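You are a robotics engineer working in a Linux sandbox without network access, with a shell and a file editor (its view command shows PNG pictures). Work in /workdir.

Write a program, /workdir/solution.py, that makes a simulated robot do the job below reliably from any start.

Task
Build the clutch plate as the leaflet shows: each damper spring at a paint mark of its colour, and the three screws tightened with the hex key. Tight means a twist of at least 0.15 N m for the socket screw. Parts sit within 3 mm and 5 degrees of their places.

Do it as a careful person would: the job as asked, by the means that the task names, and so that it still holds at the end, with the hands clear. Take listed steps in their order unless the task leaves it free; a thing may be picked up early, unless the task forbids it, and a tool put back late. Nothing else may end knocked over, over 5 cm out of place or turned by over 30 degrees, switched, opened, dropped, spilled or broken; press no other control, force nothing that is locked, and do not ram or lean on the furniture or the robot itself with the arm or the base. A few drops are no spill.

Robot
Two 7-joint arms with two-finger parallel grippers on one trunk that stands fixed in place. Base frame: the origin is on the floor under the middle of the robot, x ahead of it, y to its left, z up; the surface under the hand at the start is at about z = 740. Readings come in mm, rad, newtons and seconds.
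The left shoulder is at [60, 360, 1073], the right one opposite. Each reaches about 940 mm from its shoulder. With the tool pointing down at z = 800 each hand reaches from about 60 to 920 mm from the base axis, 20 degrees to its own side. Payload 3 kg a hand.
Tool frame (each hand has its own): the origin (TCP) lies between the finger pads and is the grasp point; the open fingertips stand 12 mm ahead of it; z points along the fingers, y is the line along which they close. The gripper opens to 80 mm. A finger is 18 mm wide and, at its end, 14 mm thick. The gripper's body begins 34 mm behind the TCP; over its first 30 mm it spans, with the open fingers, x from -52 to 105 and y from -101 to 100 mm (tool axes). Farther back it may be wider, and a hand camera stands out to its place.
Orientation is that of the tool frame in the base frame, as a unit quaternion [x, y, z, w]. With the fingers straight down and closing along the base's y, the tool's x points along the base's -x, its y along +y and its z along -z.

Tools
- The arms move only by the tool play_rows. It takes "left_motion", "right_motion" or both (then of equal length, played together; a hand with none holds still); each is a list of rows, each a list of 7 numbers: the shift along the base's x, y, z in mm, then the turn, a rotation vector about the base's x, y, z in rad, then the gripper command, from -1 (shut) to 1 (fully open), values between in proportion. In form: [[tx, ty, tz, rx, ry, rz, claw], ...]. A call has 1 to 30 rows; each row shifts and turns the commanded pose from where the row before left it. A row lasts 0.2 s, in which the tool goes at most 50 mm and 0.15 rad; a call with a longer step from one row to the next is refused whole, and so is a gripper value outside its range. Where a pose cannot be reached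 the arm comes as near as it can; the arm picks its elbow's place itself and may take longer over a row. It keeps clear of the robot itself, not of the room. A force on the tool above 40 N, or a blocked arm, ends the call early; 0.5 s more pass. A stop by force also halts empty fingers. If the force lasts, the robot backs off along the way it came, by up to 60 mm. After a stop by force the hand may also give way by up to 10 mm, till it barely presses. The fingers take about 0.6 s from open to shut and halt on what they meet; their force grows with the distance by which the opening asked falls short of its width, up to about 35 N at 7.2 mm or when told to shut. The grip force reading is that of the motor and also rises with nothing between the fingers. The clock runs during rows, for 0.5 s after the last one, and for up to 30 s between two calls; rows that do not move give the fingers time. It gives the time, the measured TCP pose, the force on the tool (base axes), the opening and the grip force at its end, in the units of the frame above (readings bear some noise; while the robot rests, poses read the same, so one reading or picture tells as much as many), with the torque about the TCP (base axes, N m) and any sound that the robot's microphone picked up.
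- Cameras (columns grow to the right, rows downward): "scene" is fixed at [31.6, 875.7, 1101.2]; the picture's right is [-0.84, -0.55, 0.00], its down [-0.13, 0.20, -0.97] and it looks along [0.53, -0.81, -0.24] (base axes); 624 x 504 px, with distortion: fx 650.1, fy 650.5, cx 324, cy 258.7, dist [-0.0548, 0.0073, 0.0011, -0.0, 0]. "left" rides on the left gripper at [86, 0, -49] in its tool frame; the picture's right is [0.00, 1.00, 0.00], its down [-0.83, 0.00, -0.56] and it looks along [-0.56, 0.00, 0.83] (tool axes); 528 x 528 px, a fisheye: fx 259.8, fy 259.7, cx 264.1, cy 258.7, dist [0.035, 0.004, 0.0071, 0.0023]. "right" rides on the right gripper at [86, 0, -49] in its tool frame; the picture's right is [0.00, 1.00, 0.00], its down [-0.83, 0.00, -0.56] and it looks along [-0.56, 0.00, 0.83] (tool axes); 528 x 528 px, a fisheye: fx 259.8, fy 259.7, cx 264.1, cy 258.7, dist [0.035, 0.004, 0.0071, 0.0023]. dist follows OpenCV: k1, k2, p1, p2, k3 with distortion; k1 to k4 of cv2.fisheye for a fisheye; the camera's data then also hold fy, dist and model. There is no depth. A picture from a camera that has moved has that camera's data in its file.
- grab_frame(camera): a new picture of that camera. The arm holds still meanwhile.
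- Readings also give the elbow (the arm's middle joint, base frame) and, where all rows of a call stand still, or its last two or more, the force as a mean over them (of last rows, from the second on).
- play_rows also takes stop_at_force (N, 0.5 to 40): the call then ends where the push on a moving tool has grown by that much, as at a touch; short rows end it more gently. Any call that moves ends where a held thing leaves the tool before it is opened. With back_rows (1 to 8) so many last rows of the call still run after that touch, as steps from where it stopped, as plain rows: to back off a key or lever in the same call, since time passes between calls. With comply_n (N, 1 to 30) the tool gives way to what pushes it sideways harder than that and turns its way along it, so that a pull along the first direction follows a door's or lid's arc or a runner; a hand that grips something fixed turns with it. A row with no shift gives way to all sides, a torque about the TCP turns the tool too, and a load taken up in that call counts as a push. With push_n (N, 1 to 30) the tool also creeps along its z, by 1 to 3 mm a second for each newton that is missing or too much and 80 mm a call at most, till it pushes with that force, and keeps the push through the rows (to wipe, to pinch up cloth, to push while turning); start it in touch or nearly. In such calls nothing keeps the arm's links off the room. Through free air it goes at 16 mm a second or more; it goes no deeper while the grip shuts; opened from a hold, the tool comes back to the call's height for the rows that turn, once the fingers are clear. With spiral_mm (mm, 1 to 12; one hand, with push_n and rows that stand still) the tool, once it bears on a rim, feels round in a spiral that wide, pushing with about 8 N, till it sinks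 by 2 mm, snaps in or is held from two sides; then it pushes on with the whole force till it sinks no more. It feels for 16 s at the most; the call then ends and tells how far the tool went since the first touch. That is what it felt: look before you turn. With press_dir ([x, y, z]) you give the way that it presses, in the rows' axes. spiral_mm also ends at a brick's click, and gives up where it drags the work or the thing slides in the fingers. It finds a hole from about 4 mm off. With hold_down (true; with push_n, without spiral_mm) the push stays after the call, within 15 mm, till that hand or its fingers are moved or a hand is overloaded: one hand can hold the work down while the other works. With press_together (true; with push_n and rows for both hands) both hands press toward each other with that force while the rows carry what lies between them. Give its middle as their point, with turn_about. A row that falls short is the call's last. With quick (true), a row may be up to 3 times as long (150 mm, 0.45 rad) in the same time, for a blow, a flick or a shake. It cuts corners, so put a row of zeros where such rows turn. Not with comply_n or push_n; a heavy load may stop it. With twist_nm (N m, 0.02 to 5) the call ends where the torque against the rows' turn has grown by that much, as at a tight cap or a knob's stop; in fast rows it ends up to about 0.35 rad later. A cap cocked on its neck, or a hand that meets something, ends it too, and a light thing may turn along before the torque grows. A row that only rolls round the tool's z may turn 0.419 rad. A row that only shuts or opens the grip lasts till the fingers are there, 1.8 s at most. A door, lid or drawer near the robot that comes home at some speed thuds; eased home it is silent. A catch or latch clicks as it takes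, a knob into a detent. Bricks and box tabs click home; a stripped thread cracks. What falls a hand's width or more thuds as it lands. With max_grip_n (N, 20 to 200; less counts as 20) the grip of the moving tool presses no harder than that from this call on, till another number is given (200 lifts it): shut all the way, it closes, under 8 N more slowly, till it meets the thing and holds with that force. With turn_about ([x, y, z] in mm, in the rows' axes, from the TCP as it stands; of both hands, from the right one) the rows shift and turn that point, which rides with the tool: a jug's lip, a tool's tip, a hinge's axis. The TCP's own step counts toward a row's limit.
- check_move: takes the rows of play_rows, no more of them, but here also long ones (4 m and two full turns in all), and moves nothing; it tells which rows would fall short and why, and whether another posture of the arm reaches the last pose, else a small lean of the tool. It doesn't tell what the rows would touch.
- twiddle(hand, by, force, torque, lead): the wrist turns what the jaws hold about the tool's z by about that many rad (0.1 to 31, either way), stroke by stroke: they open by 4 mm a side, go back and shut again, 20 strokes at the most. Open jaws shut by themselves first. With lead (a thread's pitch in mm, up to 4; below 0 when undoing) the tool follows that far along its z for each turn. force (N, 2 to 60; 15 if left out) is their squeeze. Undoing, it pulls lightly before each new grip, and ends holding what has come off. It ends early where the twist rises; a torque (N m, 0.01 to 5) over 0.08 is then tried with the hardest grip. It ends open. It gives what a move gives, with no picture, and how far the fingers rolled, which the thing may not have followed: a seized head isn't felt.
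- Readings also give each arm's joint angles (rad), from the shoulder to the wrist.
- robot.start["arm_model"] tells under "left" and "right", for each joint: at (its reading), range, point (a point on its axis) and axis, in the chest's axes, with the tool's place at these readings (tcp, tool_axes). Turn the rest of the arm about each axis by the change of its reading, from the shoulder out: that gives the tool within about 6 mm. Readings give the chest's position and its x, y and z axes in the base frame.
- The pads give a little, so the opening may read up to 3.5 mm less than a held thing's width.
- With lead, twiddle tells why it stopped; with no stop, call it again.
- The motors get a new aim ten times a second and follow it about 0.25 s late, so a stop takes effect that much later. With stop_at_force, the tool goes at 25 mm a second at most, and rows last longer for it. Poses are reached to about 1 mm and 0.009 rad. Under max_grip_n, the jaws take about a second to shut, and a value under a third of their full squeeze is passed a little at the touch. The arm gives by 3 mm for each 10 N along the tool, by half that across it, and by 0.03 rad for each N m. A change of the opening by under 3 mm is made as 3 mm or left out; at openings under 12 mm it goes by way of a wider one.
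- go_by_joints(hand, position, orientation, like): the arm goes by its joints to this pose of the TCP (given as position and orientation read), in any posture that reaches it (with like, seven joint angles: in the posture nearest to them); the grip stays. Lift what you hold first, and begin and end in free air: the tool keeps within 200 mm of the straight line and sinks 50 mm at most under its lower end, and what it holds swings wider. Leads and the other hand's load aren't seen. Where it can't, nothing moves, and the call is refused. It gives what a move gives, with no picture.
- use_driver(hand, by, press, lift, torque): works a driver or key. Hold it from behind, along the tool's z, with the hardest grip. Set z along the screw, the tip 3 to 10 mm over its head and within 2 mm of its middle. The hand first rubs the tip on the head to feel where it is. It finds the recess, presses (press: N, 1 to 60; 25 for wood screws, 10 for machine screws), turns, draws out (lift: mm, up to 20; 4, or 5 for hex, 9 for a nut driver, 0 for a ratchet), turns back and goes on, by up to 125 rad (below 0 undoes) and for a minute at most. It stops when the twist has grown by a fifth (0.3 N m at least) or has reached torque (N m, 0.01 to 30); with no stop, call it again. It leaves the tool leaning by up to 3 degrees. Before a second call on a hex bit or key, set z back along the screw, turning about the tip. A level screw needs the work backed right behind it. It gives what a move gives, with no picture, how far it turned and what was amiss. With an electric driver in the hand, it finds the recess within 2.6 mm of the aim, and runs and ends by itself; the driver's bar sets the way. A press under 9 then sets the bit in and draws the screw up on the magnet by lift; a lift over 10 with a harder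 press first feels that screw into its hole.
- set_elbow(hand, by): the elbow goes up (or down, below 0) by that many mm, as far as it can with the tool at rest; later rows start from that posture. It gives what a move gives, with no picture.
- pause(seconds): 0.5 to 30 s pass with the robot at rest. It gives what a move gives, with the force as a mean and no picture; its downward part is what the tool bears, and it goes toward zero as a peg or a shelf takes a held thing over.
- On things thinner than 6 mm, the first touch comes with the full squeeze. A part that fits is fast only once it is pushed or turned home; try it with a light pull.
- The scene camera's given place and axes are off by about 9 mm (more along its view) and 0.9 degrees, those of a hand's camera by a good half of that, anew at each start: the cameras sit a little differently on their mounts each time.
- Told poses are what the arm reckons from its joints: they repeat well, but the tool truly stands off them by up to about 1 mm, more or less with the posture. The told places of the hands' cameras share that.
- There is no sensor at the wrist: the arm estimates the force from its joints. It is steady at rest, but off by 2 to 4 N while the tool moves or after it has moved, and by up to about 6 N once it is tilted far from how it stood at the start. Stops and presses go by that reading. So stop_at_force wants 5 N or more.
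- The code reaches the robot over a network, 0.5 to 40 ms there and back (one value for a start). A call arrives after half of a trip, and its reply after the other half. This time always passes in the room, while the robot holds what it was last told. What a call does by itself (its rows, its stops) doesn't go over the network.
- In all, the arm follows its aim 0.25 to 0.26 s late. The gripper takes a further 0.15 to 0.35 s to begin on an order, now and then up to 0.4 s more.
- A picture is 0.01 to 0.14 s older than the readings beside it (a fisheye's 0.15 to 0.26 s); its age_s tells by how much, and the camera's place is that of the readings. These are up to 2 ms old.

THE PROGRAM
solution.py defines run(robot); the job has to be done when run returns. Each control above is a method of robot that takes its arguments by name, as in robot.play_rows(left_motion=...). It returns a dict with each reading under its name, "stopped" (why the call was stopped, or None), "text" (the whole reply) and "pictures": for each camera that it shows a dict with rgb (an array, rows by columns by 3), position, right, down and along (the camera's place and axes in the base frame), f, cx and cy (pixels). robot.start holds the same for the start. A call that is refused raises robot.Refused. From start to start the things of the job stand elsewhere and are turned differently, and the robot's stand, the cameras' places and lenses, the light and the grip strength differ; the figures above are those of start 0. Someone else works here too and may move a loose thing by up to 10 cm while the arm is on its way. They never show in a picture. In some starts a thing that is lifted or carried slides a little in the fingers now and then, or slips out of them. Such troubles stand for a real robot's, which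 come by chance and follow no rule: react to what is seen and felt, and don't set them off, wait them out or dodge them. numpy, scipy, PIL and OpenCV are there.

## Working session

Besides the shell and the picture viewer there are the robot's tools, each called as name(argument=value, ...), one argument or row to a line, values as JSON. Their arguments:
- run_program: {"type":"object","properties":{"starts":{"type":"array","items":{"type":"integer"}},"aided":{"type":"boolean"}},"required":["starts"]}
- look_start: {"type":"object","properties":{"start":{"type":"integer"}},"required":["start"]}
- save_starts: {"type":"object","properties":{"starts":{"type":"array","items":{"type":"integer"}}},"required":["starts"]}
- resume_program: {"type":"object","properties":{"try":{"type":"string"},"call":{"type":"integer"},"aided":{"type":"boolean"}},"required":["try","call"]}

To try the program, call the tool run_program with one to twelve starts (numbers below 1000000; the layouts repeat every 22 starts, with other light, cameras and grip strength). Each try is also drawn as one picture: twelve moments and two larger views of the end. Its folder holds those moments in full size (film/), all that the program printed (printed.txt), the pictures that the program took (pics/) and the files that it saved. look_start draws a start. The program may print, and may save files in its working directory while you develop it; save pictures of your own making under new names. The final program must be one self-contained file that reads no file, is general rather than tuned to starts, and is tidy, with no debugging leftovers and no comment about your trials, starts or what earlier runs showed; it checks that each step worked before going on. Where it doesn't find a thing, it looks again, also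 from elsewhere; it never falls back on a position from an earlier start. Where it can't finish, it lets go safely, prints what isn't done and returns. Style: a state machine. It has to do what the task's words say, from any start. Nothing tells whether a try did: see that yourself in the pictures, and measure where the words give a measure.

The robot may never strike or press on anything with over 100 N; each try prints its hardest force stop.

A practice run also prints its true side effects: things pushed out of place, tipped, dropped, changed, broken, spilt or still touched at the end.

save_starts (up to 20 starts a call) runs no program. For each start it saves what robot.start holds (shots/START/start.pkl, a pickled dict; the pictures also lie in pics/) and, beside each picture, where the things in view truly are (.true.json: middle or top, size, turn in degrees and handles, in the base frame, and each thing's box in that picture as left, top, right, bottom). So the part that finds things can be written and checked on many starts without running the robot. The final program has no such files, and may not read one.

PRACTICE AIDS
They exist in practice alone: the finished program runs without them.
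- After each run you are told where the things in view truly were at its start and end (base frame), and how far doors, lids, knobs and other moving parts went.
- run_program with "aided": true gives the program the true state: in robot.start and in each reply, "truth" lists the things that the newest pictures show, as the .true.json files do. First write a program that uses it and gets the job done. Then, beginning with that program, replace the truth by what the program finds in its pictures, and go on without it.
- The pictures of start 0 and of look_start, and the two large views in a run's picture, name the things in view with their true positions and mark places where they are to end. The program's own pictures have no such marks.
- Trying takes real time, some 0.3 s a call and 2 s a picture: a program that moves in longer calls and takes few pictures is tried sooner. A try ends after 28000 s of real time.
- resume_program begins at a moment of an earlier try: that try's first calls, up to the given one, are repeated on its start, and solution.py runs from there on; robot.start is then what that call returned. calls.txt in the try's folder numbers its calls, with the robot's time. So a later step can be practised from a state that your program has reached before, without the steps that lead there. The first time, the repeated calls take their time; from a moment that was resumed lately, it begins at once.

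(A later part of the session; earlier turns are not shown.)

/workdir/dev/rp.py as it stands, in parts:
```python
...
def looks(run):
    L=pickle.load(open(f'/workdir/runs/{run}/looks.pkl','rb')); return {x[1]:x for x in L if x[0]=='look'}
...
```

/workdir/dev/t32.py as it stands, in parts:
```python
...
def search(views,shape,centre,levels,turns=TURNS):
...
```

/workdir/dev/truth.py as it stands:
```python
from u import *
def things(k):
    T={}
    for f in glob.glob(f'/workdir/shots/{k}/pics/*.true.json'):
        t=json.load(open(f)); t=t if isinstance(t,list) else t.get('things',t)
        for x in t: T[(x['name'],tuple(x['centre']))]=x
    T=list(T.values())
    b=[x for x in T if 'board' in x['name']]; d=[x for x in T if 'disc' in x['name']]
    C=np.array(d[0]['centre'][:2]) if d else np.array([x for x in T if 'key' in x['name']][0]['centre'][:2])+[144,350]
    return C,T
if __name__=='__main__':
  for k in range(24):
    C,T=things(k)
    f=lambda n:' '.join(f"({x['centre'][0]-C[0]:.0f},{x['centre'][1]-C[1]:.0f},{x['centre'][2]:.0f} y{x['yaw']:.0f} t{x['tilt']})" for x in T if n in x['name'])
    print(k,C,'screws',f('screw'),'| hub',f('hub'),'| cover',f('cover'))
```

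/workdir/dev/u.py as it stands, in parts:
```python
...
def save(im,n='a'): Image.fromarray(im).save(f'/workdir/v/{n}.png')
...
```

```bash
cd /workdir && cat > dev/lv.py <<'E'
import sys,re
run,a,b=sys.argv[1],int(sys.argv[2]),int(sys.argv[3]); skip=sys.argv[4].split(',') if len(sys.argv)>4 else []
import glob
run=glob.glob(f'/workdir/runs/{run}*')[0] if '_' in run else None
L=[l for l in open(run+'/log.txt').read().split('\n') if re.match(r' *\d+ +[\d.]+ ',l) and a<=int(l[:5])<=b]
out=[]
for i,l in enumerate(L):
    if any(s in l for s in skip) or re.search(r'(spot .*|dark) \[\]',l) or 'force on the tool changed' in l: continue
    m=re.search(r'fit (.*?) (\[.*?\])',l)
    if m and i+1<len(L) and m.group(0) in L[i+1]: continue
    n=l[:5].strip(); l=re.sub(r' +',' ',l[12:]).strip().replace('[ ','[').replace(' ]',']').replace('. ',' ').replace('.]',']').replace('-0 ','0 ').replace('-0]','0]')
    l=re.sub(r'(travel .* tilt \d+) \[.*',r'\1',l).replace('; the commanded pose is now the','').replace(' []','')
    if l.startswith('look') and 'truth' not in l: continue
    out.append(n+' '+l[:170])
print('\n'.join(out))
E
python3 dev/lv.py 016_start45 459 625 "travel,dark,grip,STATE find,STATE pick"
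```

```text
459 look right [507.2 -337 799.2] w 51.7 truth-load [-0.4 0 3.5] y-89.0 t0
459 fit cover [459] q=0.43 [507.2 -336.6 785.3] d [-0.2 0.4 -0.2] deg [0 0.1 0.1]
459 STATE place cover 5
464 look right [446.3 -79.1 842.5] w 51.3 truth-load [-0.5 -0.9 -2.8] y-88.0 t0
464 fit cover [464] q=0.31 [446 -78.8 824.6] d [-0.5 0.3 -4.3] deg [-0.3 -0.5 1.3]
464 fit MARKS [464] q=0.22 [446.6 -79.3 778.3] d [-0.1 0.1 0] deg [0 0 0]
466 feel [446.4 -79.3 808] off [0.4 0.2 8.8] F [1.3, 0.1, -5.1] w 51.3
469 feel [446.4 -78.5 808] off [0.2 -0.3 8.6] F [2.9, 1.0, -5.2] w 51.3
472 feel [447.2 -79.3 808] off [-0.7 0.2 8.8] F [2.9, 1.0, -4.8] w 51.3
475 feel [446.4 -80.1 808] off [0.8 0 8.9] F [2.2, 0.6, -3.2] w 51.3
478 feel [445.6 -79.3 808] off [0.2 0.2 9] F [3.8, 0.9, -2.3] w 51.3
481 feel [444.9 -79.3 808] off [0.9 -0.4 9.3] F [4.6, 2.3, -1.5] w 51.3
484 feel [445.4 -78.3 808] off [0.2 -1.2 8.5] F [4.8, 1.5, -2.3] w 51.3
487 feel [446.4 -77.8 808] off [-0.3 -0.9 8.6] F [3.7, -0.2, -2.3] w 51.3
490 feel [447.5 -78.3 808] off [-1.2 0.1 8.7] F [4.1, -0.9, -1.9] w 51.3
493 feel [447.9 -79.3 808] off [-0.8 1.4 8.8] F [2.0, 1.6, -3.8] w 51.3
496 feel [447.5 -80.4 808] off [0.2 0.9 9] F [1.5, 2.6, -4.6] w 51.3
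499 feel [446.4 -80.8 808] off [0.3 0.1 8.5] F [0.7, 2.4, -6.1] w 51.3
502 feel [445.4 -80.4 808] off [0.8 -0.4 8.9] F [0.8, 1.4, -6.3] w 51.3
503 TROUBLE the cover does not go in
503 STATE recover cover 5
510 look right [406.4 210.3 783.9] w 51.3 truth-load [0.5 -0.5 -2.2] y-28.0 t0
510 fit cover [510] q=0.31 [406 210.4 766.2] d [-0.5 -0.1 -4] deg [-0.6 -0.2 2]
511 feel [406.3 210.4 764.5] off [0.5 0.4 13.3] F [1.3, 2.2, -2.6] w 51.3
516 spot cover [(0.66, [405.0, 211.0])]
522 fit cover [516, 519, 522] q=0.43 [406.1 210.8 758.4] d [-0.2 0 1] deg [0 0 0]
522 fit cover [522] q=0.45 [406.2 210.7 758.4] d [0.2 0 0] deg [0 0 0]
522 aim cover [406.1 210.8 758.4] axis [62.2 0] cost 0.3 hold 0 0 slant 0 truth [([407.0, 210.0, 762.0], 2)]
526 fit cover [516, 519, 522, 526] q=0.42 [406 210.9 758.5] d [-0.2 0 1] deg [0 0 0]
526 fit cover [526] q=0.45 [405.8 211.2 759] d [-0.2 0.3 0.5] deg [0 0 0]
526 aim cover [406 210.9 758.5] axis [62.2 0] cost 0.3 hold 0 0 slant 0 truth [([407.0, 210.0, 762.0], 2)]
528 feel [406 210.9 772.5] off [0.1 -0.2 0.2] F [2.5, 0.6, 0.8] w 66.3
532 look right [405.6 211 802.5] w 51.7 truth-load [0.4 -0.1 2.7] y-28.0 t2
532 fit cover [532] q=0.42 [405.1 211.6 787.4] d [-0.5 0.5 -0.9] deg [1.7 0.9 0.5]
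532 STATE place cover 5
534 ! go_by_joints stopped (right hand): the held thing left the tool measured ['heard: thud']
534 TROUBLE the right arm met something on its way
534 STATE recover cover 5
540 spot cover [(0.81, [428.0, 167.0])]
544 spot cover [(0.81, [428.0, 169.0])]
552 fit cover [544, 547, 552] q=0.45 [427.7 168.7 758.2] d [-0.3 0 -0.2] deg [0 0 0]
552 fit cover [552] q=0.43 [427.8 168.5 757.9] d [0.1 -0.1 -0.3] deg [0 0 0]
552 aim cover [427.7 168.7 758.2] axis [52.7 0] cost 0.3 hold 2 0 slant 0 truth [([429.0, 168.0, 761.0], 1)]
556 fit cover [544, 547, 552, 556] q=0.45 [427.7 168.7 758.1] d [-0.3 0 0.1] deg [0 0 0]
556 fit cover [556] q=0.54 [427.6 168.7 758.1] d [0 0.1 0] deg [0 0 0]
556 aim cover [427.7 168.7 758.1] axis [52.8 0] cost 0.3 hold 2 0 slant 0 truth [([429.0, 168.0, 761.0], 1)]
558 feel [427.7 168.7 772.1] off [0.2 0.1 0.1] F [4.5, 3.1, 0.9] w 66.0
562 look right [427.6 168.6 802.3] w 51.7 truth-load [1.5 -0.6 2.8] y-37.0 t1
562 fit cover [562] q=0.55 [427.9 169 787] d [0.4 0.3 -1.2] deg [-1.4 0.5 -0.2]
562 STATE place cover 5
567 look right [446.7 -79 843] w 51.7 truth-load [0.4 0.1 3.1] y30.0 t1
567 fit cover [567] q=0.46 [446.5 -78.7 827.7] d [-0.1 0.4 -1.2] deg [-1.3 0.5 -0.2]
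567 fit MARKS [567] q=0.27 [446.3 -79.3 778.3] d [-0.4 0.1 0] deg [0 0 0]
569 feel [446.4 -79.2 808.4] off [0.1 -0.2 2.2] F [1.5, 1.4, -1.4] w 51.7
571 STATE check cover 5
575 fit MARKS [575] q=0.10 [446.1 -79.3 778.3] d [-0.6 0.1 0] deg [0 0 -0.2]
575 fit shape [575] q=0.77 [446.4 -78.5 795.2] d [0.2 0.8 0.4] deg [0.1 0.1 0.2]
575 STATE next_step screw 4
587 fit screw [578, 582, 587] q=0.66 [251.7 -312.9 746] d [0 0 0.1] deg [0 0 0]
587 fit screw [587] q=0.80 [252.6 -313.6 744.4] d [0.8 -0.7 -1.6] deg [0 0 0]
587 MISSED the screw cannot be grasped there
591 MISSED the screw is not where it was seen
594 MISSED the screw is not where it was seen
601 REFUSED go_by_joints it found no way there; nothing moved
601 TROUBLE it found no way there; nothing moved
601 STATE recover screw 4
616 fit screw [607, 611, 616] q=0.63 [251.8 -312.7 746.1] d [0 0 0] deg [0 0 0]
616 fit screw [616] q=0.77 [252.4 -313.3 744.8] d [0.6 -0.7 -1.3] deg [0 0 0]
616 MISSED the screw cannot be grasped there
624 REFUSED go_by_joints it found no way there; nothing moved
624 TROUBLE it found no way there; nothing moved
624 STATE recover screw 4
```

```bash
cd /workdir && cat > dev/t36.py <<'E'
import pickle,glob,sys,numpy as np,re
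sys.path.insert(0,'/workdir')
np.set_printoptions(precision=1,suppress=True,linewidth=200)
tot=0
for f in sorted(glob.glob('/workdir/runs/01[2-9]*/looks.pkl')):
    try: L=[l for l in pickle.load(open(f,'rb')) if l[0]=='look']
    except Exception as e: continue
    prev=None; n=0; out=[]
    for l in L:
        if len(l)<9: continue
        _,k,side,pose,mount,gain,disc,load,truth=l[:9]
        if not load or not truth: prev=None; continue
        T=[t for t in truth if t['name'].split()[-1]==load[0].split()[-1]]
        if not T: continue
        t=min(T,key=lambda t:np.linalg.norm(t['centre']-pose[:3,3]))
        rel=(np.array(t['centre'])-pose[:3,3])@pose[:3,:3]; yaw=t['yaw']-np.degrees(np.arctan2(pose[1,0],pose[0,0]))
        if prev is not None:
            n+=1; d=rel-prev[0]; dy=(yaw-prev[1]+180)%360-180
            if (np.abs(d).max()>2.2 or abs(dy)>4 or abs(t['tilt']-prev[2])>3) and load[0] not in('screw','hex key'): out.append(f"{k} {load[0]} d{d} yaw{dy:.0f} tilt {prev[2]}->{t['tilt']}")
        prev=(rel,yaw,t['tilt'])
    log=open(f.replace('looks.pkl','log.txt')).read()
    sl=re.findall(r' *(\d+) .*! (\w+) stopped.*held thing left',log)
    print(f.split('/')[3],n,out,sl)
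E
python3 dev/t36.py; python3 dev/lv.py 016_start63 74 260 "travel,dark,STATE find,STATE pick,spot,fit MARKS" | cut -c1-130 | awk 'NR<=14 || NR>=22' | head -90
```

```text
012_start0 11 [] []
012_start1 11 ['137 red spring d[-0.   0.6  0.4] yaw-0 tilt 113->120', '273 yellow spring d[-0.1  1.   0.7] yaw-1 tilt 0->14'] []
012_start14 9 ['212 red spring d[0.1 0.1 2. ] yaw0 tilt 37->30'] [('99', 'play_rows'), ('119', 'go_by_joints')]
012_start16 11 ['119 red spring d[-0.  -0.3 -0.1] yaw-0 tilt 3->15', '264 yellow spring d[0.2 0.4 0. ] yaw1 tilt 122->129'] []
012_start19 2 ['80 hub d[ 0.9 -2.6  0.2] yaw1 tilt 0->0'] []
012_start2 10 ['144 red spring d[ 0.5 -0.4  0.4] yaw-0 tilt 0->14', '203 red spring d[0.7 0.3 0.1] yaw-0 tilt 0->14', '289 yellow spring d[-0.2 -0.3  0.4] yaw0 tilt 0->14', '320 friction washer d[-1.1  0.5 -0.1] yaw4 tilt 0->0'] [('376', 'go_by_joints')]
012_start21 7 ['107 red spring d[-0.7 -0.1 -0.5] yaw-0 tilt 1->10'] []
012_start7 8 ['238 yellow spring d[1.6 1.2 0.1] yaw1 tilt 0->14', '267 yellow spring d[ 1.7 -0.2  0.7] yaw-0 tilt 0->14'] []
013_start0 0 [] []
014_start0 3 [] []
014_start11 1 [] []
014_start13 0 [] []
014_start14 1 [] []
014_start2 0 [] []
014_start4 2 [] []
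014_start5 5 [] []
014_start7 2 [] []
015_start23 0 [] []
015_start25 0 [] []
015_start26 0 [] []
015_start27 0 [] []
015_start28 0 [] []
015_start29 0 [] []
015_start30 0 [] []
015_start33 0 [] []
015_start36 0 [] []
015_start39 0 [] []
015_start40 0 [] []
015_start41 0 [] []
016_start45 13 ['145 red spring d[ 0.2 -1.4  0.3] yaw0 tilt 114->126', '207 yellow spring d[-0.3 -0.8 -0.7] yaw0 tilt 0->4', '266 yellow spring d[-0.2  0.  -0.2] yaw-0 tilt 0->14', '464 cover d[ 0.1 -0.9  6.3] yaw1 tilt 0->0'] [('347', 'play_rows'), ('410', 'play_rows'), ('435', 'play_rows'), ('534', 'go_by_joints')]
016_start47 26 ['204 yellow spring d[ 0.3 -0.7  0.4] yaw-1 tilt 0->4', '275 yellow spring d[-0.   0.2 -0.4] yaw-1 tilt 141->148'] []
016_start49 26 [] []
016_start52 18 ['227 yellow spring d[ 0.2 -0.4 -0.5] yaw-1 tilt 0->14', '257 yellow spring d[0.1 0.  0.3] yaw-0 tilt 0->14'] []
016_start58 1 [] [('99', 'play_rows'), ('124', 'play_rows'), ('149', 'play_rows'), ('174', 'play_rows'), ('199', 'play_rows'), ('224', 'play_rows')]
016_start63 10 ['83 hub d[ 0.4 -0.6  5.3] yaw-1 tilt 0->0', '208 red spring d[0.1 0.5 3.7] yaw-0 tilt 0->3'] [('253', 'go_by_joints'), ('428', 'go_by_joints')]
74 feel [642.7 363.9 780.1] off [-0.2 0 0.2] F [1.5, 0.2, 3.0] w 56.9
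75 grip left 0 -> 42.9
78 look left [642.3 363.8 810.1] w 42.9 truth-load [0.4 0.3 10] y130.0 t0
78 fit hub [78] q=0.45 [642.5 364.3 788.4] d [-0.2 0.6 0.3] deg [-0.1 -0.5 0.1]
78 STATE place hub 14
83 look left [547.3 21 857.4] w 42.8 truth-load [-0.1 0.2 4.7] y30.0 t0
83 fit hub [83] q=0.27 [547.5 20.6 834.1] d [0.4 -0.1 -1.2] deg [-1.9 0.4 0.2]
85 feel [547.5 20.6 808.9] off [-0.3 0.4 5.5] F [0.0, 1.8, -4.1] w 42.8
88 feel [548.2 20.2 808.9] off [-0.7 0.3 5.6] F [-3.9, 3.0, -2.2] w 42.8
91 feel [547.1 19.9 808.9] off [0 0.2 5.4] F [-3.2, 3.3, -3.0] w 42.8
94 feel [546.8 21 808.9] off [0.6 -0.7 5.5] F [0.1, 0.8, -4.5] w 42.8
97 feel [547.9 21.3 808.9] off [-0.7 -0.3 5.8] F [-0.4, 0.2, -5.9] w 42.8
100 feel [548.2 21.9 808.9] off [-0.8 -0.9 5.6] F [-2.5, 0.0, -4.4] w 42.8
103 feel [549 21 808.9] off [-1.3 -0.2 6.7] F [0.7, 0.3, -4.9] w 42.8
122 STATE recover hub 14
129 look left [635.7 311.4 795.1] w 42.8 truth-load [0.1 -0.1 4] y90.0 t0
129 fit hub [129] q=0.32 [636 311.8 773.9] d [0.1 0.6 0.9] deg [-0.1 -0.2 -0.3]
130 feel [636.1 311.3 776.4] off [-0.3 0.4 9.4] F [0.5, -0.3, -5.1] w 42.8
131 grip left 54.8 -> 54.9
147 fit hub [137, 142, 147] q=0.50 [636 312 758.1] d [0 0 0] deg [0 0 0]
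147 fit hub [147] q=0.53 [636.2 311.9 758.2] d [0.2 -0.1 0] deg [0 0 0]
147 aim hub [636 312 758.1] axis [59.8 0] cost 0.2 hold 1 0 slant 0 truth [([636.0, 311.0, 768.0], 0)]
148 grip left 57 -> 57.9
153 fit hub [137, 142, 147, 153] q=0.48 [636 312.1 758.1] d [0 0 0] deg [0 0 0]
153 fit hub [153] q=0.54 [636.1 312.1 758.1] d [0.1 0.1 -0.1] deg [0 0 0]
153 aim hub [636 312.1 758.1] axis [59.8 0] cost 0.2 hold 1 0 slant 0 truth [([636.0, 311.0, 768.0], 0)]
153 grip left 57 -> 57.9
155 feel [636 312.1 780.1] off [0.3 -0.6 0.6] F [1.5, 1.4, 1.1] w 57.9
156 grip left 0 -> 42.2
159 look left [635.7 312.1 809.6] w 42.2 truth-load [0.4 -0.1 9.6] y90.0 t0
159 fit hub [159] q=0.38 [635.8 312.9 787.8] d [0.1 0.8 0.3] deg [0 -0.7 0]
159 STATE place hub 14
164 look left [547 21.3 857.2] w 42.2 truth-load [0.1 -0.4 10] y30.0 t0
164 fit hub [164] q=0.31 [547.8 21.6 835.4] d [0.9 0.3 0.3] deg [-0.4 -0.1 -0.3]
166 feel [547.3 20.4 809] off [0.3 0.1 0.1] F [-0.4, 0.3, -2.4] w 42.2
167 grip left 48.2 -> 48.4
168 STATE check hub 14
172 fit shape [172] q=0.65 [548 20.9 787.1] d [0.4 0.4 -0.2] deg [-0.1 0 0.1]
172 STATE next_step red spring 13
175 fit red spring [175] q=0.41 [492.6 321.7 762.3] d [-0.2 -0.3 0] deg [0 0 -4.9]
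175 aim red spring [492.6 321.7 762.3] axis [6.6 0] cost 0.3 hold 0 0.0 slant 0 truth [([493.0, 321.0, 762.0], 0)]
176 grip left 48 -> 48.4
179 fit red spring [175, 179] q=0.43 [493 320.8 761.7] d [0 0 0.3] deg [0 0 0]
179 fit red spring [179] q=0.51 [493.4 319.2 760.3] d [0.3 -1.5 -1.4] deg [0 0 0]
179 aim red spring [493 320.8 761.7] axis [5.9 0] cost 0.3 hold 0 0.0 slant 0 truth [([493.0, 321.0, 762.0], 0)]
179 grip left 48 -> 48.4
181 feel [493 320.8 776.7] off [0.4 -0.3 0.2] F [0.2, 1.2, 1.7] w 48.4
182 grip left 0 -> 0.0
183 grip left 48 -> 47.8
183 TROUBLE the jaws did not close rightly on the red spring
183 STATE recover red spring 13
194 fit red spring [188, 191, 194] q=0.54 [482.9 219.4 761.9] d [0 -0.1 0.1] deg [0 0 0]
194 fit red spring [194] q=0.77 [483.1 219.5 762] d [0.1 0.1 0.1] deg [0 0 0]
194 aim red spring [482.9 219.4 761.9] axis [89.6 0] cost 0.3 hold 0 0.0 slant 0 truth [([483.0, 219.0, 762.0], 0)]
194 grip left 48 -> 47.8
197 fit red spring [188, 191, 194, 197] q=0.46 [483 219.6 761.6] d [0 0 0] deg [0 0 0]
197 fit red spring [197] q=0.63 [485.2 219.9 759.2] d [2.1 0.3 -2.5] deg [0 0 0]
197 aim red spring [483 219.6 761.6] axis [90.2 0] cost 0.3 hold 0 0.0 slant 0 truth [([483.0, 219.0, 762.0], 0)]
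197 grip left 48 -> 47.8
199 feel [483 219.6 776.6] off [-0.2 0 0.3] F [-0.4, 0.9, 0.9] w 47.8
200 grip left 0 -> 34.8
203 look left [482.5 219.6 806.3] w 34.8 truth-load [0.1 -0.6 0] y-90.0 t0
203 fit red spring [203] q=0.44 [484.1 220.3 790.5] d [1.1 0.7 -0.5] deg [12.4 -1.1 -1]
203 STATE place red spring 13
208 look left [592.3 47.1 823] w 34.8 truth-load [0.1 0.1 -3.7] y120.0 t3
208 fit red spring [208] q=0.49 [590.2 45.2 801.8] d [-1.8 -1.7 -6] deg [-0.8 -1.2 -0.5]
210 feel [592.8 46.6 804.6] off [-0.1 -0.1 -0.1] F [0.1, 0.7, 0.9] w 34.8
211 grip left 40.8 -> 41.0
212 STATE check red spring 13
213 grip left 12 -> 12.0
215 feel [592 46.9 800] off [0.2 0.1 5.7] F [1.3, 1.6, 2.5] w 11.8
220 fit red spring [220] q=0.78 [593.1 46.5 787.1] d [0.7 0.1 2.8] deg [-0.6 -0.4 -0.3]
220 STATE next_step red spring 12
223 fit red spring [223] q=0.57 [467.5 433.1 750.3] d [-0.6 -1.1 0] deg [0 0 1.6]
223 aim red spring [467.5 433.1 750.3] axis [81.8 0] cost 0.4 hold 0 0.0 slant 0 truth [([469.0, 433.0, 757.0], 27)]
224 grip left 48 -> 47.8
227 fit red spring [223, 227] q=0.59 [468.7 433.3 755.7] d [0 0 0] deg [0 0 0]
227 fit red spring [227] q=0.70 [464.5 433.3 752.2] d [-4.1 0 -3.5] deg [0 0 0]
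227 MISSED the red spring cannot be grasped there
227 TROUBLE the red spring cannot be grasped there
227 STATE recover red spring 12
240 fit red spring [232, 235, 240] q=0.61 [468.7 433.1 756.9] d [0 0 0] deg [0 0 0]
240 fit red spring [240] q=0.89 [468.7 433.1 756.9] d [0 0 0] deg [0 0 0]
240 aim red spring [468.7 433.1 756.9] axis [90.4 -29.7] cost 3.2 hold 0 0.0 slant 30 truth [([469.0, 433.0, 757.0], 27)]
240 grip left 48 -> 47.8
245 fit red spring [232, 235, 240, 245] q=0.59 [468.7 433.5 756.7] d [0 0.1 0] deg [0 0 0]
245 fit red spring [245] q=0.40 [468.9 433.6 756.7] d [0.2 0.2 0] deg [0 0 0]
245 aim red spring [468.7 433.5 756.7] axis [89.6 -29.1] cost 2.9 hold 0 0.0 slant 29 truth [([469.0, 433.0, 757.0], 27)]
245 grip left 48 -> 47.8
247 feel [468.7 440.8 769.8] off [0.1 0 0.2] F [0.0, 3.1, 1.0] w 47.8
```

```bash
cd /workdir && python3 dev/lv.py 016_start47 575 835 "travel,STATE find,STATE pick,spot,fit MARKS,grip,turn" | cut -c1-150 | awk '/ feel /{c++; if(c>5) next} !/ feel /{c=0} {print}' | head -80
```

```text
577 look right [530.7 128.7 824.2] w 12.2 truth-load [1.9 1.6 1.6] y-136.0 t24
577 fit screw [577] q=0.82 [534.2 133.1 813.1] d [2 2.7 1.6] deg [0.1 -28 -0.1]
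579 feel [530.7 128.7 812.6] off [0.1 0.3 3.7] F [-1.2, 1.4, 0.7] w 12.2
582 feel [530.1 129.2 812.6] off [0.1 -0.4 3.3] F [-0.5, 2.3, 1.0] w 12.2
585 feel [531.2 129.3 812.9] off [-0.1 -0.2 3.5] F [-2.3, 1.3, 6.6] w 12.2
588 feel [531.3 128.2 812.6] off [0.2 -0.1 3.6] F [-0.8, 3.0, 1.2] w 12.2
591 feel [530.2 128.1 812.3] off [-0.3 0.5 3.5] F [-1.3, 1.6, 2.6] w 12.2
616 TROUBLE the screw does not go in
616 STATE recover screw 3
622 look right [578.6 279.8 784.8] w 12.0 truth-load [-1.9 0.2 -0.7] y-9.0 t33
622 fit screw [622] q=0.77 [584.3 279.6 773.7] d [-3.6 -0.1 -2] deg [0 -26.6 0.5]
623 feel [578.2 279.9 766] off [0 0.6 5.1] F [0.5, 2.8, 0.7] w 12.0
629 dark [(0.84, [578.0, 274.0])]
637 fit screw [629, 634, 637] q=0.67 [577.9 274.6 757.6] d [0.1 -0.1 0] deg [0 0 0]
637 fit screw [637] q=0.81 [578.1 275.1 756.7] d [0.2 0.5 -0.9] deg [0 0 0]
637 aim screw [577.9 274.6 757.6] axis [173.1 15.5] cost 12.4 hold 43 0.3 slant 19 truth [([578.0, 274.0, 758.0], 74)]
643 fit screw [629, 634, 637, 643] q=0.67 [577.9 274.5 757.7] d [0.1 0 -0.1] deg [0 0 0]
643 fit screw [643] q=0.88 [577.8 274.4 757.9] d [-0.1 -0.1 0.2] deg [0 0 0]
643 aim screw [577.9 274.5 757.7] axis [173.5 15.5] cost 12.1 hold 37 0.3 slant 30 truth [([578.0, 274.0, 758.0], 74)]
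645 feel [567.6 275.6 767.4] off [0.4 0.1 -0.2] F [0.1, 1.9, 1.4] w 21.0
649 look right [567.7 276.1 797.3] w 11.8 truth-load [0.3 0 -0.7] y-50.0 t74
649 fit screw [649] q=0.78 [574.8 275.4 788.6] d [-2.9 0.4 0.9] deg [0 -3.8 -0.3]
649 STATE place screw 3
654 look right [413 160.5 815.2] w 11.8 truth-load [0 0 0.1] y75.0 t0
654 fit screw [654] q=0.66 [412.7 154.4 802.6] d [-0.2 0.4 -0.3] deg [0 -1.3 -1.4]
655 feel [413.7 160.3 796.3] off [-0.2 0 6.5] F [-0.2, 0.3, 3.9] w 11.8
660 dark [(0.66, [415.0, 154.0])]
669 fit screw [660, 664, 669] q=0.38 [412.5 154.7 788.2] d [-0.4 0.3 -0.1] deg [0 -2.8 5.2]
669 MISSED what was sighted is no screw
673 dark [(0.79, [456.0, -227.0])]
679 fit screw [673, 676, 679] q=0.68 [458.5 -229.5 758.2] d [0.1 -0.2 0.1] deg [0 0 0]
679 fit screw [679] q=0.77 [458.6 -229.7 758] d [0 -0.2 -0.2] deg [0 0 0]
679 aim screw [458.5 -229.5 758.2] axis [127.9 15.5] cost 13.6 hold 61 0.3 slant 10 truth [([459.0, -230.0, 758.0], 74)]
685 fit screw [673, 676, 679, 685] q=0.70 [458.6 -229.5 758.2] d [0.1 -0.2 0.2] deg [0 0 0]
685 fit screw [685] q=0.80 [458.7 -229.6 758] d [0.2 -0.1 -0.2] deg [0 0 0]
685 aim screw [458.6 -229.5 758.2] axis [127.5 15.5] cost 13.5 hold 61 0.3 slant 10 truth [([459.0, -230.0, 758.0], 74)]
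687 feel [456.2 -223.9 769] off [0 -0.1 -0.1] F [-0.5, -0.2, 1.2] w 20.8
691 look right [455.9 -224.3 798.8] w 11.6 truth-load [0.8 -0.2 -1] y-97.0 t74
691 fit screw [691] q=0.80 [456.9 -227.7 789.9] d [-1.3 2.1 1.9] deg [0 3.2 0.4]
691 STATE place screw 3
696 look right [378.7 108.7 811.7] w 11.6 truth-load [0.8 -0.9 -0.3] y95.0 t0
696 fit screw [696] q=0.55 [383.5 100.8 802.2] d [0.3 -0.1 -1.1] deg [0 1.2 0.4]
697 feel [378.5 108.9 792.4] off [0 0.3 7] F [1.9, -1.0, 4.5] w 11.6
704 dark [(0.66, [416.0, 154.0])]
713 fit screw [704, 708, 713] q=0.36 [412.8 154.3 789] d [-0.1 -0.1 0.7] deg [0 -1.8 3.4]
713 MISSED what was sighted is no screw
716 dark [(0.66, [415.0, 151.0]), (0.6, [385.0, 100.0])]
722 fit screw [716, 719, 722] q=0.41 [381.4 100.4 788.6] d [-0.3 -0.1 0.2] deg [0 4.1 -2.6]
722 MISSED what was sighted is no screw
725 MISSED the screw is not where it was seen
728 MISSED the screw is not where it was seen
732 dark [(0.65, [384.0, 101.0]), (0.57, [414.0, 149.0])]
738 fit screw [732, 735, 738] q=0.54 [381.7 102.3 790.5] d [0 0 0.1] deg [0 0 0]
738 fit screw [738] q=0.61 [381.7 102.2 790.4] d [0 -0.1 -0.1] deg [0 0 0]
738 aim screw [381.7 102.3 790.5] axis [-44.9 74.1] cost 1.4 hold 0 0 slant 16 truth [([383.0, 101.0, 790.0], 0)]
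742 fit screw [732, 735, 738, 742] q=0.57 [381.9 100.8 790.7] d [0.1 0 0] deg [0 0 0]
742 fit screw [742] q=0.66 [381.9 100.8 790.8] d [0 0 0.1] deg [0 0 0]
742 aim screw [381.9 100.8 790.7] axis [-2.3 79.5] cost 1.1 hold 12 0 slant 1 truth [([383.0, 101.0, 790.0], 0)]
744 feel [383.1 100.8 803.6] off [-0.2 0 -0.4] F [0.0, -0.6, 2.7] w 21.8
748 look left [383.1 100.6 833.9] w 11.6 truth-load [0.9 0.4 -0.3] y96.0 t0
748 fit screw [748] q=0.80 [385.7 100.8 819.9] d [3.6 0.2 -1.4] deg [0 -13.8 0.2]
748 STATE place screw 3
753 look left [533.3 130.6 823.9] w 11.6 truth-load [-1.9 -0.6 0.7] y-82.0 t11
753 fit screw [753] q=0.83 [527.8 130.4 810.5] d [-4.1 -0.2 -0.8] deg [0.1 -13 -0.1]
755 feel [533.6 130.4 812.4] off [1 0.1 4.2] F [-1.3, -0.7, 1.8] w 11.6
758 feel [533.6 129.6 812.4] off [-1 -0.6 4.8] F [-1.2, -1.7, 1.3] w 11.6
761 feel [532.8 130.4 812.5] off [1.1 0.3 4.3] F [-0.2, -0.3, 2.0] w 11.6
764 feel [533.6 131.2 812.4] off [-1.2 0.2 4.6] F [-0.7, -2.0, 2.7] w 11.6
767 feel [534.4 130.4 812.2] off [0.7 0.2 3.9] F [-1.5, -1.1, 1.6] w 11.6
792 TROUBLE the screw does not go in
792 STATE recover screw 3
799 look left [577.4 -219.9 784.3] w 11.6 truth-load [-2 -0.1 -1] y-85.0 t34
799 fit screw [799] q=0.80 [584.1 -220.2 773.5] d [-2.9 -0.3 -2.6] deg [-0.2 -25 0.6]
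800 feel [577.2 -220 765.2] off [-0.1 -0.1 6.2] F [-1.1, -1.6, 2.7] w 11.6
807 dark [(0.67, [416.0, 153.0])]
816 fit screw [807, 811, 816] q=0.35 [412.1 154.1 789] d [-0.2 0.1 0.7] deg [0 -6 -3.9]
816 MISSED what was sighted is no screw
819 dark [(0.65, [416.0, 154.0])]
828 fit screw [819, 823, 828] q=0.49 [412.4 154.1 790.6] d [0.1 0 0.6] deg [0 0 0]
828 fit screw [828] q=0.72 [412.5 153.9 790.3] d [0.1 -0.2 -0.3] deg [0 0 0]
```

```bash
cd /workdir && python3 dev/lv.py 016_start49 670 720 "STATE find,STATE pick,spot,fit MARKS,turn" | cut -c1-150 | head -40; echo; python3 dev/lv.py 016_start49 806 820 "spot" | cut -c1-150; echo;  python3 dev/lv.py 016_start52 266 277 "spot" | cut -c1-150; grep -B3 REFUSED runs/016_start45/log.txt | head -5 | cut -c1-170
```

```text
672 travel right [505.6 125.4 886.4] yaw 0 tilt 0
674 dark [(0.62, [447.0, 128.0])]
675 travel right [485.6 55.4 836.4] yaw 0 tilt 0
678 travel right [485.6 195.4 836.4] yaw 0 tilt 0
680 fit screw [674, 677, 680] q=0.63 [445.4 129.5 790.4] d [0 -0.1 0.1] deg [0 0 0]
680 fit screw [680] q=0.58 [445.6 129.4 790.2] d [0.2 -0.1 -0.2] deg [0 0 0]
680 aim screw [445.4 129.5 790.4] axis [-129.3 83.8] cost 0.7 hold 0 0 slant 6 truth [([445.0, 129.0, 790.0], 0)]
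680 grip right 22 -> 20.7
681 travel right [444.5 128.4 835.3] yaw 1 tilt 6
683 fit screw [674, 677, 680, 683] q=0.41 [448.8 129 787] d [0.2 -0.2 -0.1] deg [0 0 0]
683 fit screw [683] q=0.65 [448.4 128.7 787.7] d [-0.5 -0.3 0.6] deg [0 0 0]
683 aim screw [448.8 129 787] axis [-43.6 89.7] cost 0.2 hold 0 0 slant 0 truth [([445.0, 129.0, 790.0], 0)]
683 grip right 22 -> 20.7
685 feel [448.8 129 800] off [0.6 0.1 0.1] F [-0.2, -0.1, -0.1] w 20.7
686 grip right 0 -> 12.2
689 look right [448.8 128.8 829.5] w 12.2 truth-load [-3.2 0.1 3.7] y164.0 t1
689 fit screw [689] q=0.64 [447 129 819.1] d [-1.3 0.1 2.8] deg [-0.1 -1.5 0.1]
689 STATE place screw 3
692 travel right [477.5 70.3 824.5] yaw 40 tilt 0
694 look right [477.6 70.3 824.9] w 12.2 truth-load [-2.2 -1.9 3.3] y-152.0 t2
694 fit screw [694] q=0.64 [476.5 69.1 814.4] d [-0.7 -0.8 2.6] deg [0 -1.7 1.4]
696 feel [477.9 70.3 813] off [-0.1 0.4 1.4] F [0.5, 0.6, 3.6] w 12.2
697 grip right 18.2 -> 18.1
698 STATE run_down screw 3
700 fit SCREW_HEAD [700] q=0.38 [477.2 70.1 800.3] d [0.1 0.2 0] deg [0 0 0]
700 TROUBLE the screw does not stand in its post
700 STATE recover screw 3
703 travel right [505.9 67.7 1026.4] yaw 0 tilt 0
705 dark [(0.79, [497.0, 259.0]), (0.57, [372.0, 163.0]), (0.55, [485.0, 70.0])]
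706 travel right [539.5 67.7 903.2] yaw 0 tilt 0
708 dark [(0.64, [481.0, 70.0])]
709 travel right [519.5 -2.3 853.2] yaw 0 tilt 0
712 travel right [519.5 137.7 853.2] yaw 0 tilt 0
714 fit SCREW_HEAD [708, 711, 714] q=0.25 [478.2 70.2 800.3] d [1.2 0.3 0] deg [0 0 0]
714 fit screw [708, 711, 714] q=0.48 [484.8 72.9 800.5] d [-0.1 -0.1 -0.1] deg [0 0 0]
714 fit screw [714] q=0.45 [484.7 72.9 800.7] d [-0.1 0 0.2] deg [0 0 0]
714 aim screw [484.8 72.9 800.5] axis [39.7 15.5] cost 12.2 hold 48 0 slant 12 truth [([485.0, 73.0, 800.0], 72)]
715 grip right 22 -> 22.0
718 travel right [490.3 77.5 841] yaw -140 tilt 12
720 fit SCREW_HEAD [708, 711, 714, 720] q=0.22 [477.9 70.3 800.3] d [0.9 0.4 0] deg [0 0 0]

806 grip right 22 -> 22.8
808 travel right [501.6 283.4 798.6] yaw -35 tilt 12
810 fit screw [799, 802, 805, 810] q=0.62 [507.5 279.4 758] d [0 0 0.1] deg [0 0 0]
810 fit screw [810] q=0.88 [507.7 279.3 757.9] d [0.2 0 -0.1] deg [0 0 0]
810 aim screw [507.5 279.4 758] axis [144.5 15.5] cost 12.0 hold 48 0 slant 12 truth [([508.0, 279.0, 758.0], 74)]
810 grip right 22 -> 22.8
812 feel [501.7 283.5 766.4] off [0.2 0.4 1.8] F [-1.1, -1.3, 2.6] w 23.0
813 grip right 0 -> 11.8
816 look right [502 283.4 796.3] w 11.8 truth-load [-0.1 -0.1 -0.8] y10.0 t74
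816 fit screw [816] q=0.68 [504.2 282.1 787.5] d [-3.9 3 1.8] deg [-0.1 3.8 -0.1]
816 STATE place screw 2
818 REFUSED go_by_joints it found no way there; nothing moved
818 TROUBLE it found no way there; nothing moved
818 STATE recover screw 2

266 travel left [590.1 -33.1 875.2] yaw -30 tilt 0
268 fit MARKS [268] q=0.40 [497.3 19.9 778.3] d [-0.1 -0.3 0] deg [0 0 0.1]
268 fit yellow spring [268] q=0.71 [542.6 -5.1 786.8] d [0.2 0.9 2.5] deg [0 -0.8 0]
268 STATE next_step friction washer 7
268 STATE find friction washer 7
269 travel left [430 480 1030] yaw 0 tilt 0
270 travel right [446.1 -364.9 860.2] yaw -60 tilt 0
272 dark [(0.75, [421.0, -273.0])]
272 fit friction washer [272] q=0.21 [422.7 -319.3 763] d [-1 0 0] deg [0 0 1.2]
272 MISSED the friction washer cannot be grasped there
273 travel right [560 -370 1130] yaw 0 tilt 0
274 travel left [474.6 -319.2 873.9] yaw 0 tilt 0
276 fit friction washer [276] q=0.33 [423.1 -320.1 763] d [-0.6 -0.8 0] deg [0 0 -1]
276 MISSED the friction washer cannot be grasped there
277 travel left [430 480 1030] yaw 0 tilt 0
 597  747.3   travel left [ 305.5 -317.9  847.8] yaw 0 tilt 0 [ 1.2  0.8  0.   1.5 -0.   0.9  1.2]
 599  748.3   look left [ 305.4 -317.6  847.8] w 11.9 
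 599  748.3    dark [(0.75, [251.0, -316.0])]
 601  749.2 REFUSED go_by_joints it found no way there; nothing moved
--
```

```bash
cd /workdir && python3 dev/lv.py 016_start63 251 290 "STATE,fit,grip,dark" | cut -c1-150 | head -12; echo; python3 dev/lv.py 016_start63 425 458 "STATE,grip,dark,cover,preload" | cut -c1-150 | head -24; grep -A0 "go_by\|play_rows" runs/016_start63/calls.txt | sed -n '/^25[1-3] /p;/^42[6-8] /p'; grep -B12 "held thing left" runs/012_start14/log.txt | grep "STATE\|held" | cut -c1-120
```

```text
251 look left [468.9 440.8 800.1] w 35.2 truth-load [0.3 -0.4 0.1] y87.0 t27
253 ! go_by_joints stopped (left hand): the held thing left the tool measured
253 TROUBLE the left arm met something on its way
256 travel left [555.4 241.8 998.7] yaw 30 tilt 0
258 spot red spring [(0.72, [576.0, 239.0]), (0.69, [558.0, 321.0]), (0.64, [602.0, 33.0])]
258 spot yellow spring [(0.76, [386.0, 259.0]), (0.73, [380.0, 425.0]), (0.7, [378.0, 323.0])]
259 travel left [631.1 217.8 858.7] yaw -21 tilt 0
261 spot red spring [(0.76, [576.0, 239.0])]
262 travel left [587.1 159.8 808.7] yaw -21 tilt 0
265 travel left [637.8 290.3 808.7] yaw -21 tilt 0
267 aim red spring [576.9 238.6 761.1] axis [72.5 0] cost 0.3 hold 0 0.0 slant 0 truth [([577.0, 238.0, 762.0], 66)]
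269 travel left [576.9 238.6 808.1] yaw -17 tilt 0

426 look right [473.9 -320.5 801.1] w 57.5 truth-load [0.1 -0.5 -1.7] y-90.0 t0
426 fit friction washer [426] q=0.48 [474.7 -320.3 794.1] d [0.8 0.2 0.5] deg [-0.2 -0.3 -0.1]
428 ! go_by_joints stopped (right hand): the held thing left the tool measured
428 TROUBLE the right arm met something on its way
431 travel right [583.9 -55.7 1024.9] yaw 0 tilt 0
433 spot friction washer [(0.5, [560.0, -64.0])]
434 travel right [616 -61.6 887.2] yaw 0 tilt 0
436 spot friction washer [(0.51, [556.0, -61.0])]
437 travel right [594 -129.6 837.2] yaw 0 tilt 0
442 travel right [594 10.4 837.2] yaw 0 tilt 0
444 fit friction washer [436, 439, 444] q=0.36 [555.9 -62 791.9] d [-0.1 0 0.2] deg [0 0 0]
444 fit friction washer [444] q=0.49 [556 -61.7 791.8] d [0.2 0.3 -0.1] deg [0 0 0]
444 MISSED the friction washer cannot be grasped there
446 travel right [560 -370 1130] yaw 0 tilt 0
447 travel left [615.2 -61.6 886.7] yaw 0 tilt 0
449 spot friction washer [(0.52, [556.0, -61.0])]
450 travel left [595.2 -131.6 836.7] yaw 0 tilt 0
455 travel left [595.2 8.4 836.7] yaw 0 tilt 0
457 fit friction washer [449, 452, 457] q=0.40 [555.8 -61.1 791.7] d [-0.1 -0.1 0] deg [0 0 0]
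457 fit friction washer [457] q=0.39 [555.9 -61 791.5] d [0.1 0.1 -0.2] deg [0 0 0]
457 MISSED the friction washer cannot be grasped there
458 travel left [430 480 1030] yaw 0 tilt 0
252 305.1 s play_rows
253 307.0 s go_by_joints
427 506.9 s play_rows
428 511.7 s go_by_joints
  99  118.1    ! play_rows stopped in row 2 (left hand): the held thing left the tool; the commanded pose is now the  ["
 117  141.1 STATE place red spring 9
 119  143.3    ! go_by_joints stopped (left hand): the held thing left the tool; the commanded pose is now the measured 
```

```bash
cd /workdir && cat dev/fake.py dev/rp.py | head -70; python3 - <<'E'
from PIL import Image
ims=[Image.open(f'/workdir/runs/016_start63/pics/{n}_right.png').crop((100,60,430,390)).resize((400,400),Image.LANCZOS) for n in (436,439,444)]
o=Image.new('RGB',(1200,400)); [o.paste(m,(400*i,0)) for i,m in enumerate(ims)]; o.save('/workdir/v/a.png')
E
```

```text
"""offline planning check with a kinematic fake robot"""
from lib import *
from truth import things
def setup(k):
    st=pickle.load(open(f'../shots/{k}/start.pkl','rb')); C,T=things(k)
    class R:
        start=st; Refused=KeyError; log=[]
        def reply(s):
            r={'stopped':None}
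            for h,a in job.arms.items():
                r.update({h+'_position':place_of(s.p[h]),h+'_orientation':Rotation.from_matrix(s.p[h][:3,:3]).as_quat(),h+'_joint angles':s.q[h],h+'_width':a.opening if not a.load else a.load.width})
            return r
        def play_rows(s,**k):
            for h in job.arms:
                if h+'_motion' in k:
                    for row in k[h+'_motion']:
                        p=place_of(s.p[h])+row[:3]; s.p[h]=frame(turn=row[3:6])@s.p[h]; s.p[h][:3,3]=p
                    q,c=job.arms[h].postures(s.p[h]); c=c+length(q-s.q[h])**2
                    if np.isfinite(c).any(): s.q[h]=q[np.nanargmin(c)]
                    else: s.log.append(('unreach',h,place_of(s.p[h]).round()))
            return s.reply()
        def go_by_joints(s,hand,position,orientation,like):
            s.p[hand]=frame(position,Rotation.from_quat(orientation).as_rotvec()); s.q[hand]=np.array(like); s.level=position[2]; return s.reply()
        def pause(s,**k): return s.reply()
        def grab_frame(s,camera): return st
    r=R(); job=Job(r); r.p={h:a.pose for h,a in job.arms.items()}; r.q={h:a.joints for h,a in job.arms.items()}
    job.room=Room(frame([*C,778.3]))
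    for a in job.arms.values(): a.room=job.room; a.disc=job.room.disc
    job.todo=leaflet([RED_SPRING,YELLOW_SPRING]*3)
    K={'red damper':RED_SPRING,'yellow damper':YELLOW_SPRING,'hub':HUB,'cover':COVER,'washer':WASHER,'preload':BLUE_RING}
    for t in T:
        for n,kind in K.items():
            if n in t['name']:
                c=np.array(t['centre'],float); c[2]=c[2]+.3 if 'damper ' in n+' ' and 'spring' in t['name'] else t['foot_top_z'][0]+kind.rest+.3
                job.room.loose.append(Part(kind,frame(c,np.radians(t['yaw']+(0 if 'spring' in t['name'] else 90))*Z)))
    return job,r,C,T
tilt=lambda p:round(np.degrees(np.arccos(-p[2,2]*.999999)))
if __name__=='__main__':
  for k in map(int,sys.argv[1:]):
    job,r,C,T=setup(k); out=f'{k}'; t0=time.time()
    try:
        for side in('left','right'):
            arm=job.use(side)
            for yaw,aside in ((-1.2,0),(0,80),(0,-80),(1.2,0)): arm.look_at(job.room.at((0,aside),DISC_LEVEL),180,yaw,2)
        while job.todo:
            kind=job.todo[0].kind; arm=job.use(kind.side); out+=' | '+kind.name[:4]
            arm.look_at(job.room.at(LOOKOUTS[kind.side][0],752),300)
            ch=[(job.grasp(p),p) for p in job.room.loose if p.kind is kind]
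            if not ch: out+=' none'; job.todo.pop(0); continue
            (c,g,hold,_),p=min(ch,key=lambda c:c[0][0]); out+=f' {c:.1f}'
            arm.grip(hold.opening); arm.look_at(place_of(p.pose),150,bearing(-g[:3,0])); arm.travel(shifted(g,32*Z)); arm.glide(g)
            job.room.loose=[o for o in job.room.loose if o is not p]; arm.load=Part(kind,inverse(hold.pose),hold.width); arm.grip(0); arm.lift(30)
            rel=job.release(arm.load).pose; arm.travel(shifted(rel,kind.entry*Z)); out+=f' L{r.level:.0f}'+(f' t{tilt(g)},{tilt(rel)}' if tilt(g)+tilt(rel) else ''); arm.glide(rel); arm.load=None; arm.grip(hold.width+6); arm.lift(35)
            job.room.built.append(Part(kind,arm.disc@job.todo.pop(0).pose))
    except Exception as e: out+=f' EXC {e!r}'
    print(out,r.log[:2],round(time.time()-t0))
from lib import *
from u import load
def looks(run):
    L=pickle.load(open(f'/workdir/runs/{run}/looks.pkl','rb')); return {x[1]:x for x in L if x[0]=='look'}
def view(run,n,cache={}):
    if run not in cache: cache[run]=looks(run)
    _,n,side,tool,mount,gain,disc,ld,truth=cache[run][n]
    v=View(load(sorted((f for f in glob.glob(f'/workdir/runs/{run}/pics/*.png') if not f.split('/')[-1].startswith('000')),key=lambda f:int(f.split('/')[-1].split('_')[0]))[sorted(cache[run]).index(n)]),tool@mount,gain); v.tool,v.disc,v.load,v.truth,v.side=tool,disc,ld,truth,side
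    return v
def small(im,w): return cv2.resize(im,(w,w*im.shape[0]//im.shape[1]),interpolation=cv2.INTER_AREA)
def film(run,i=-1): return np.array(__import__('PIL.Image').Image.open(sorted(glob.glob(f'/workdir/runs/{run}/film/*'))[i]).convert('RGB'))Traceback (most recent call last):
  File "<stdin>", line 2, in <module>
    fp = builtins.open(filename, "rb")
FileNotFoundError: [Errno 2] No such file or directory: '/workdir/runs/016_start63/pics/436_right.png'
```

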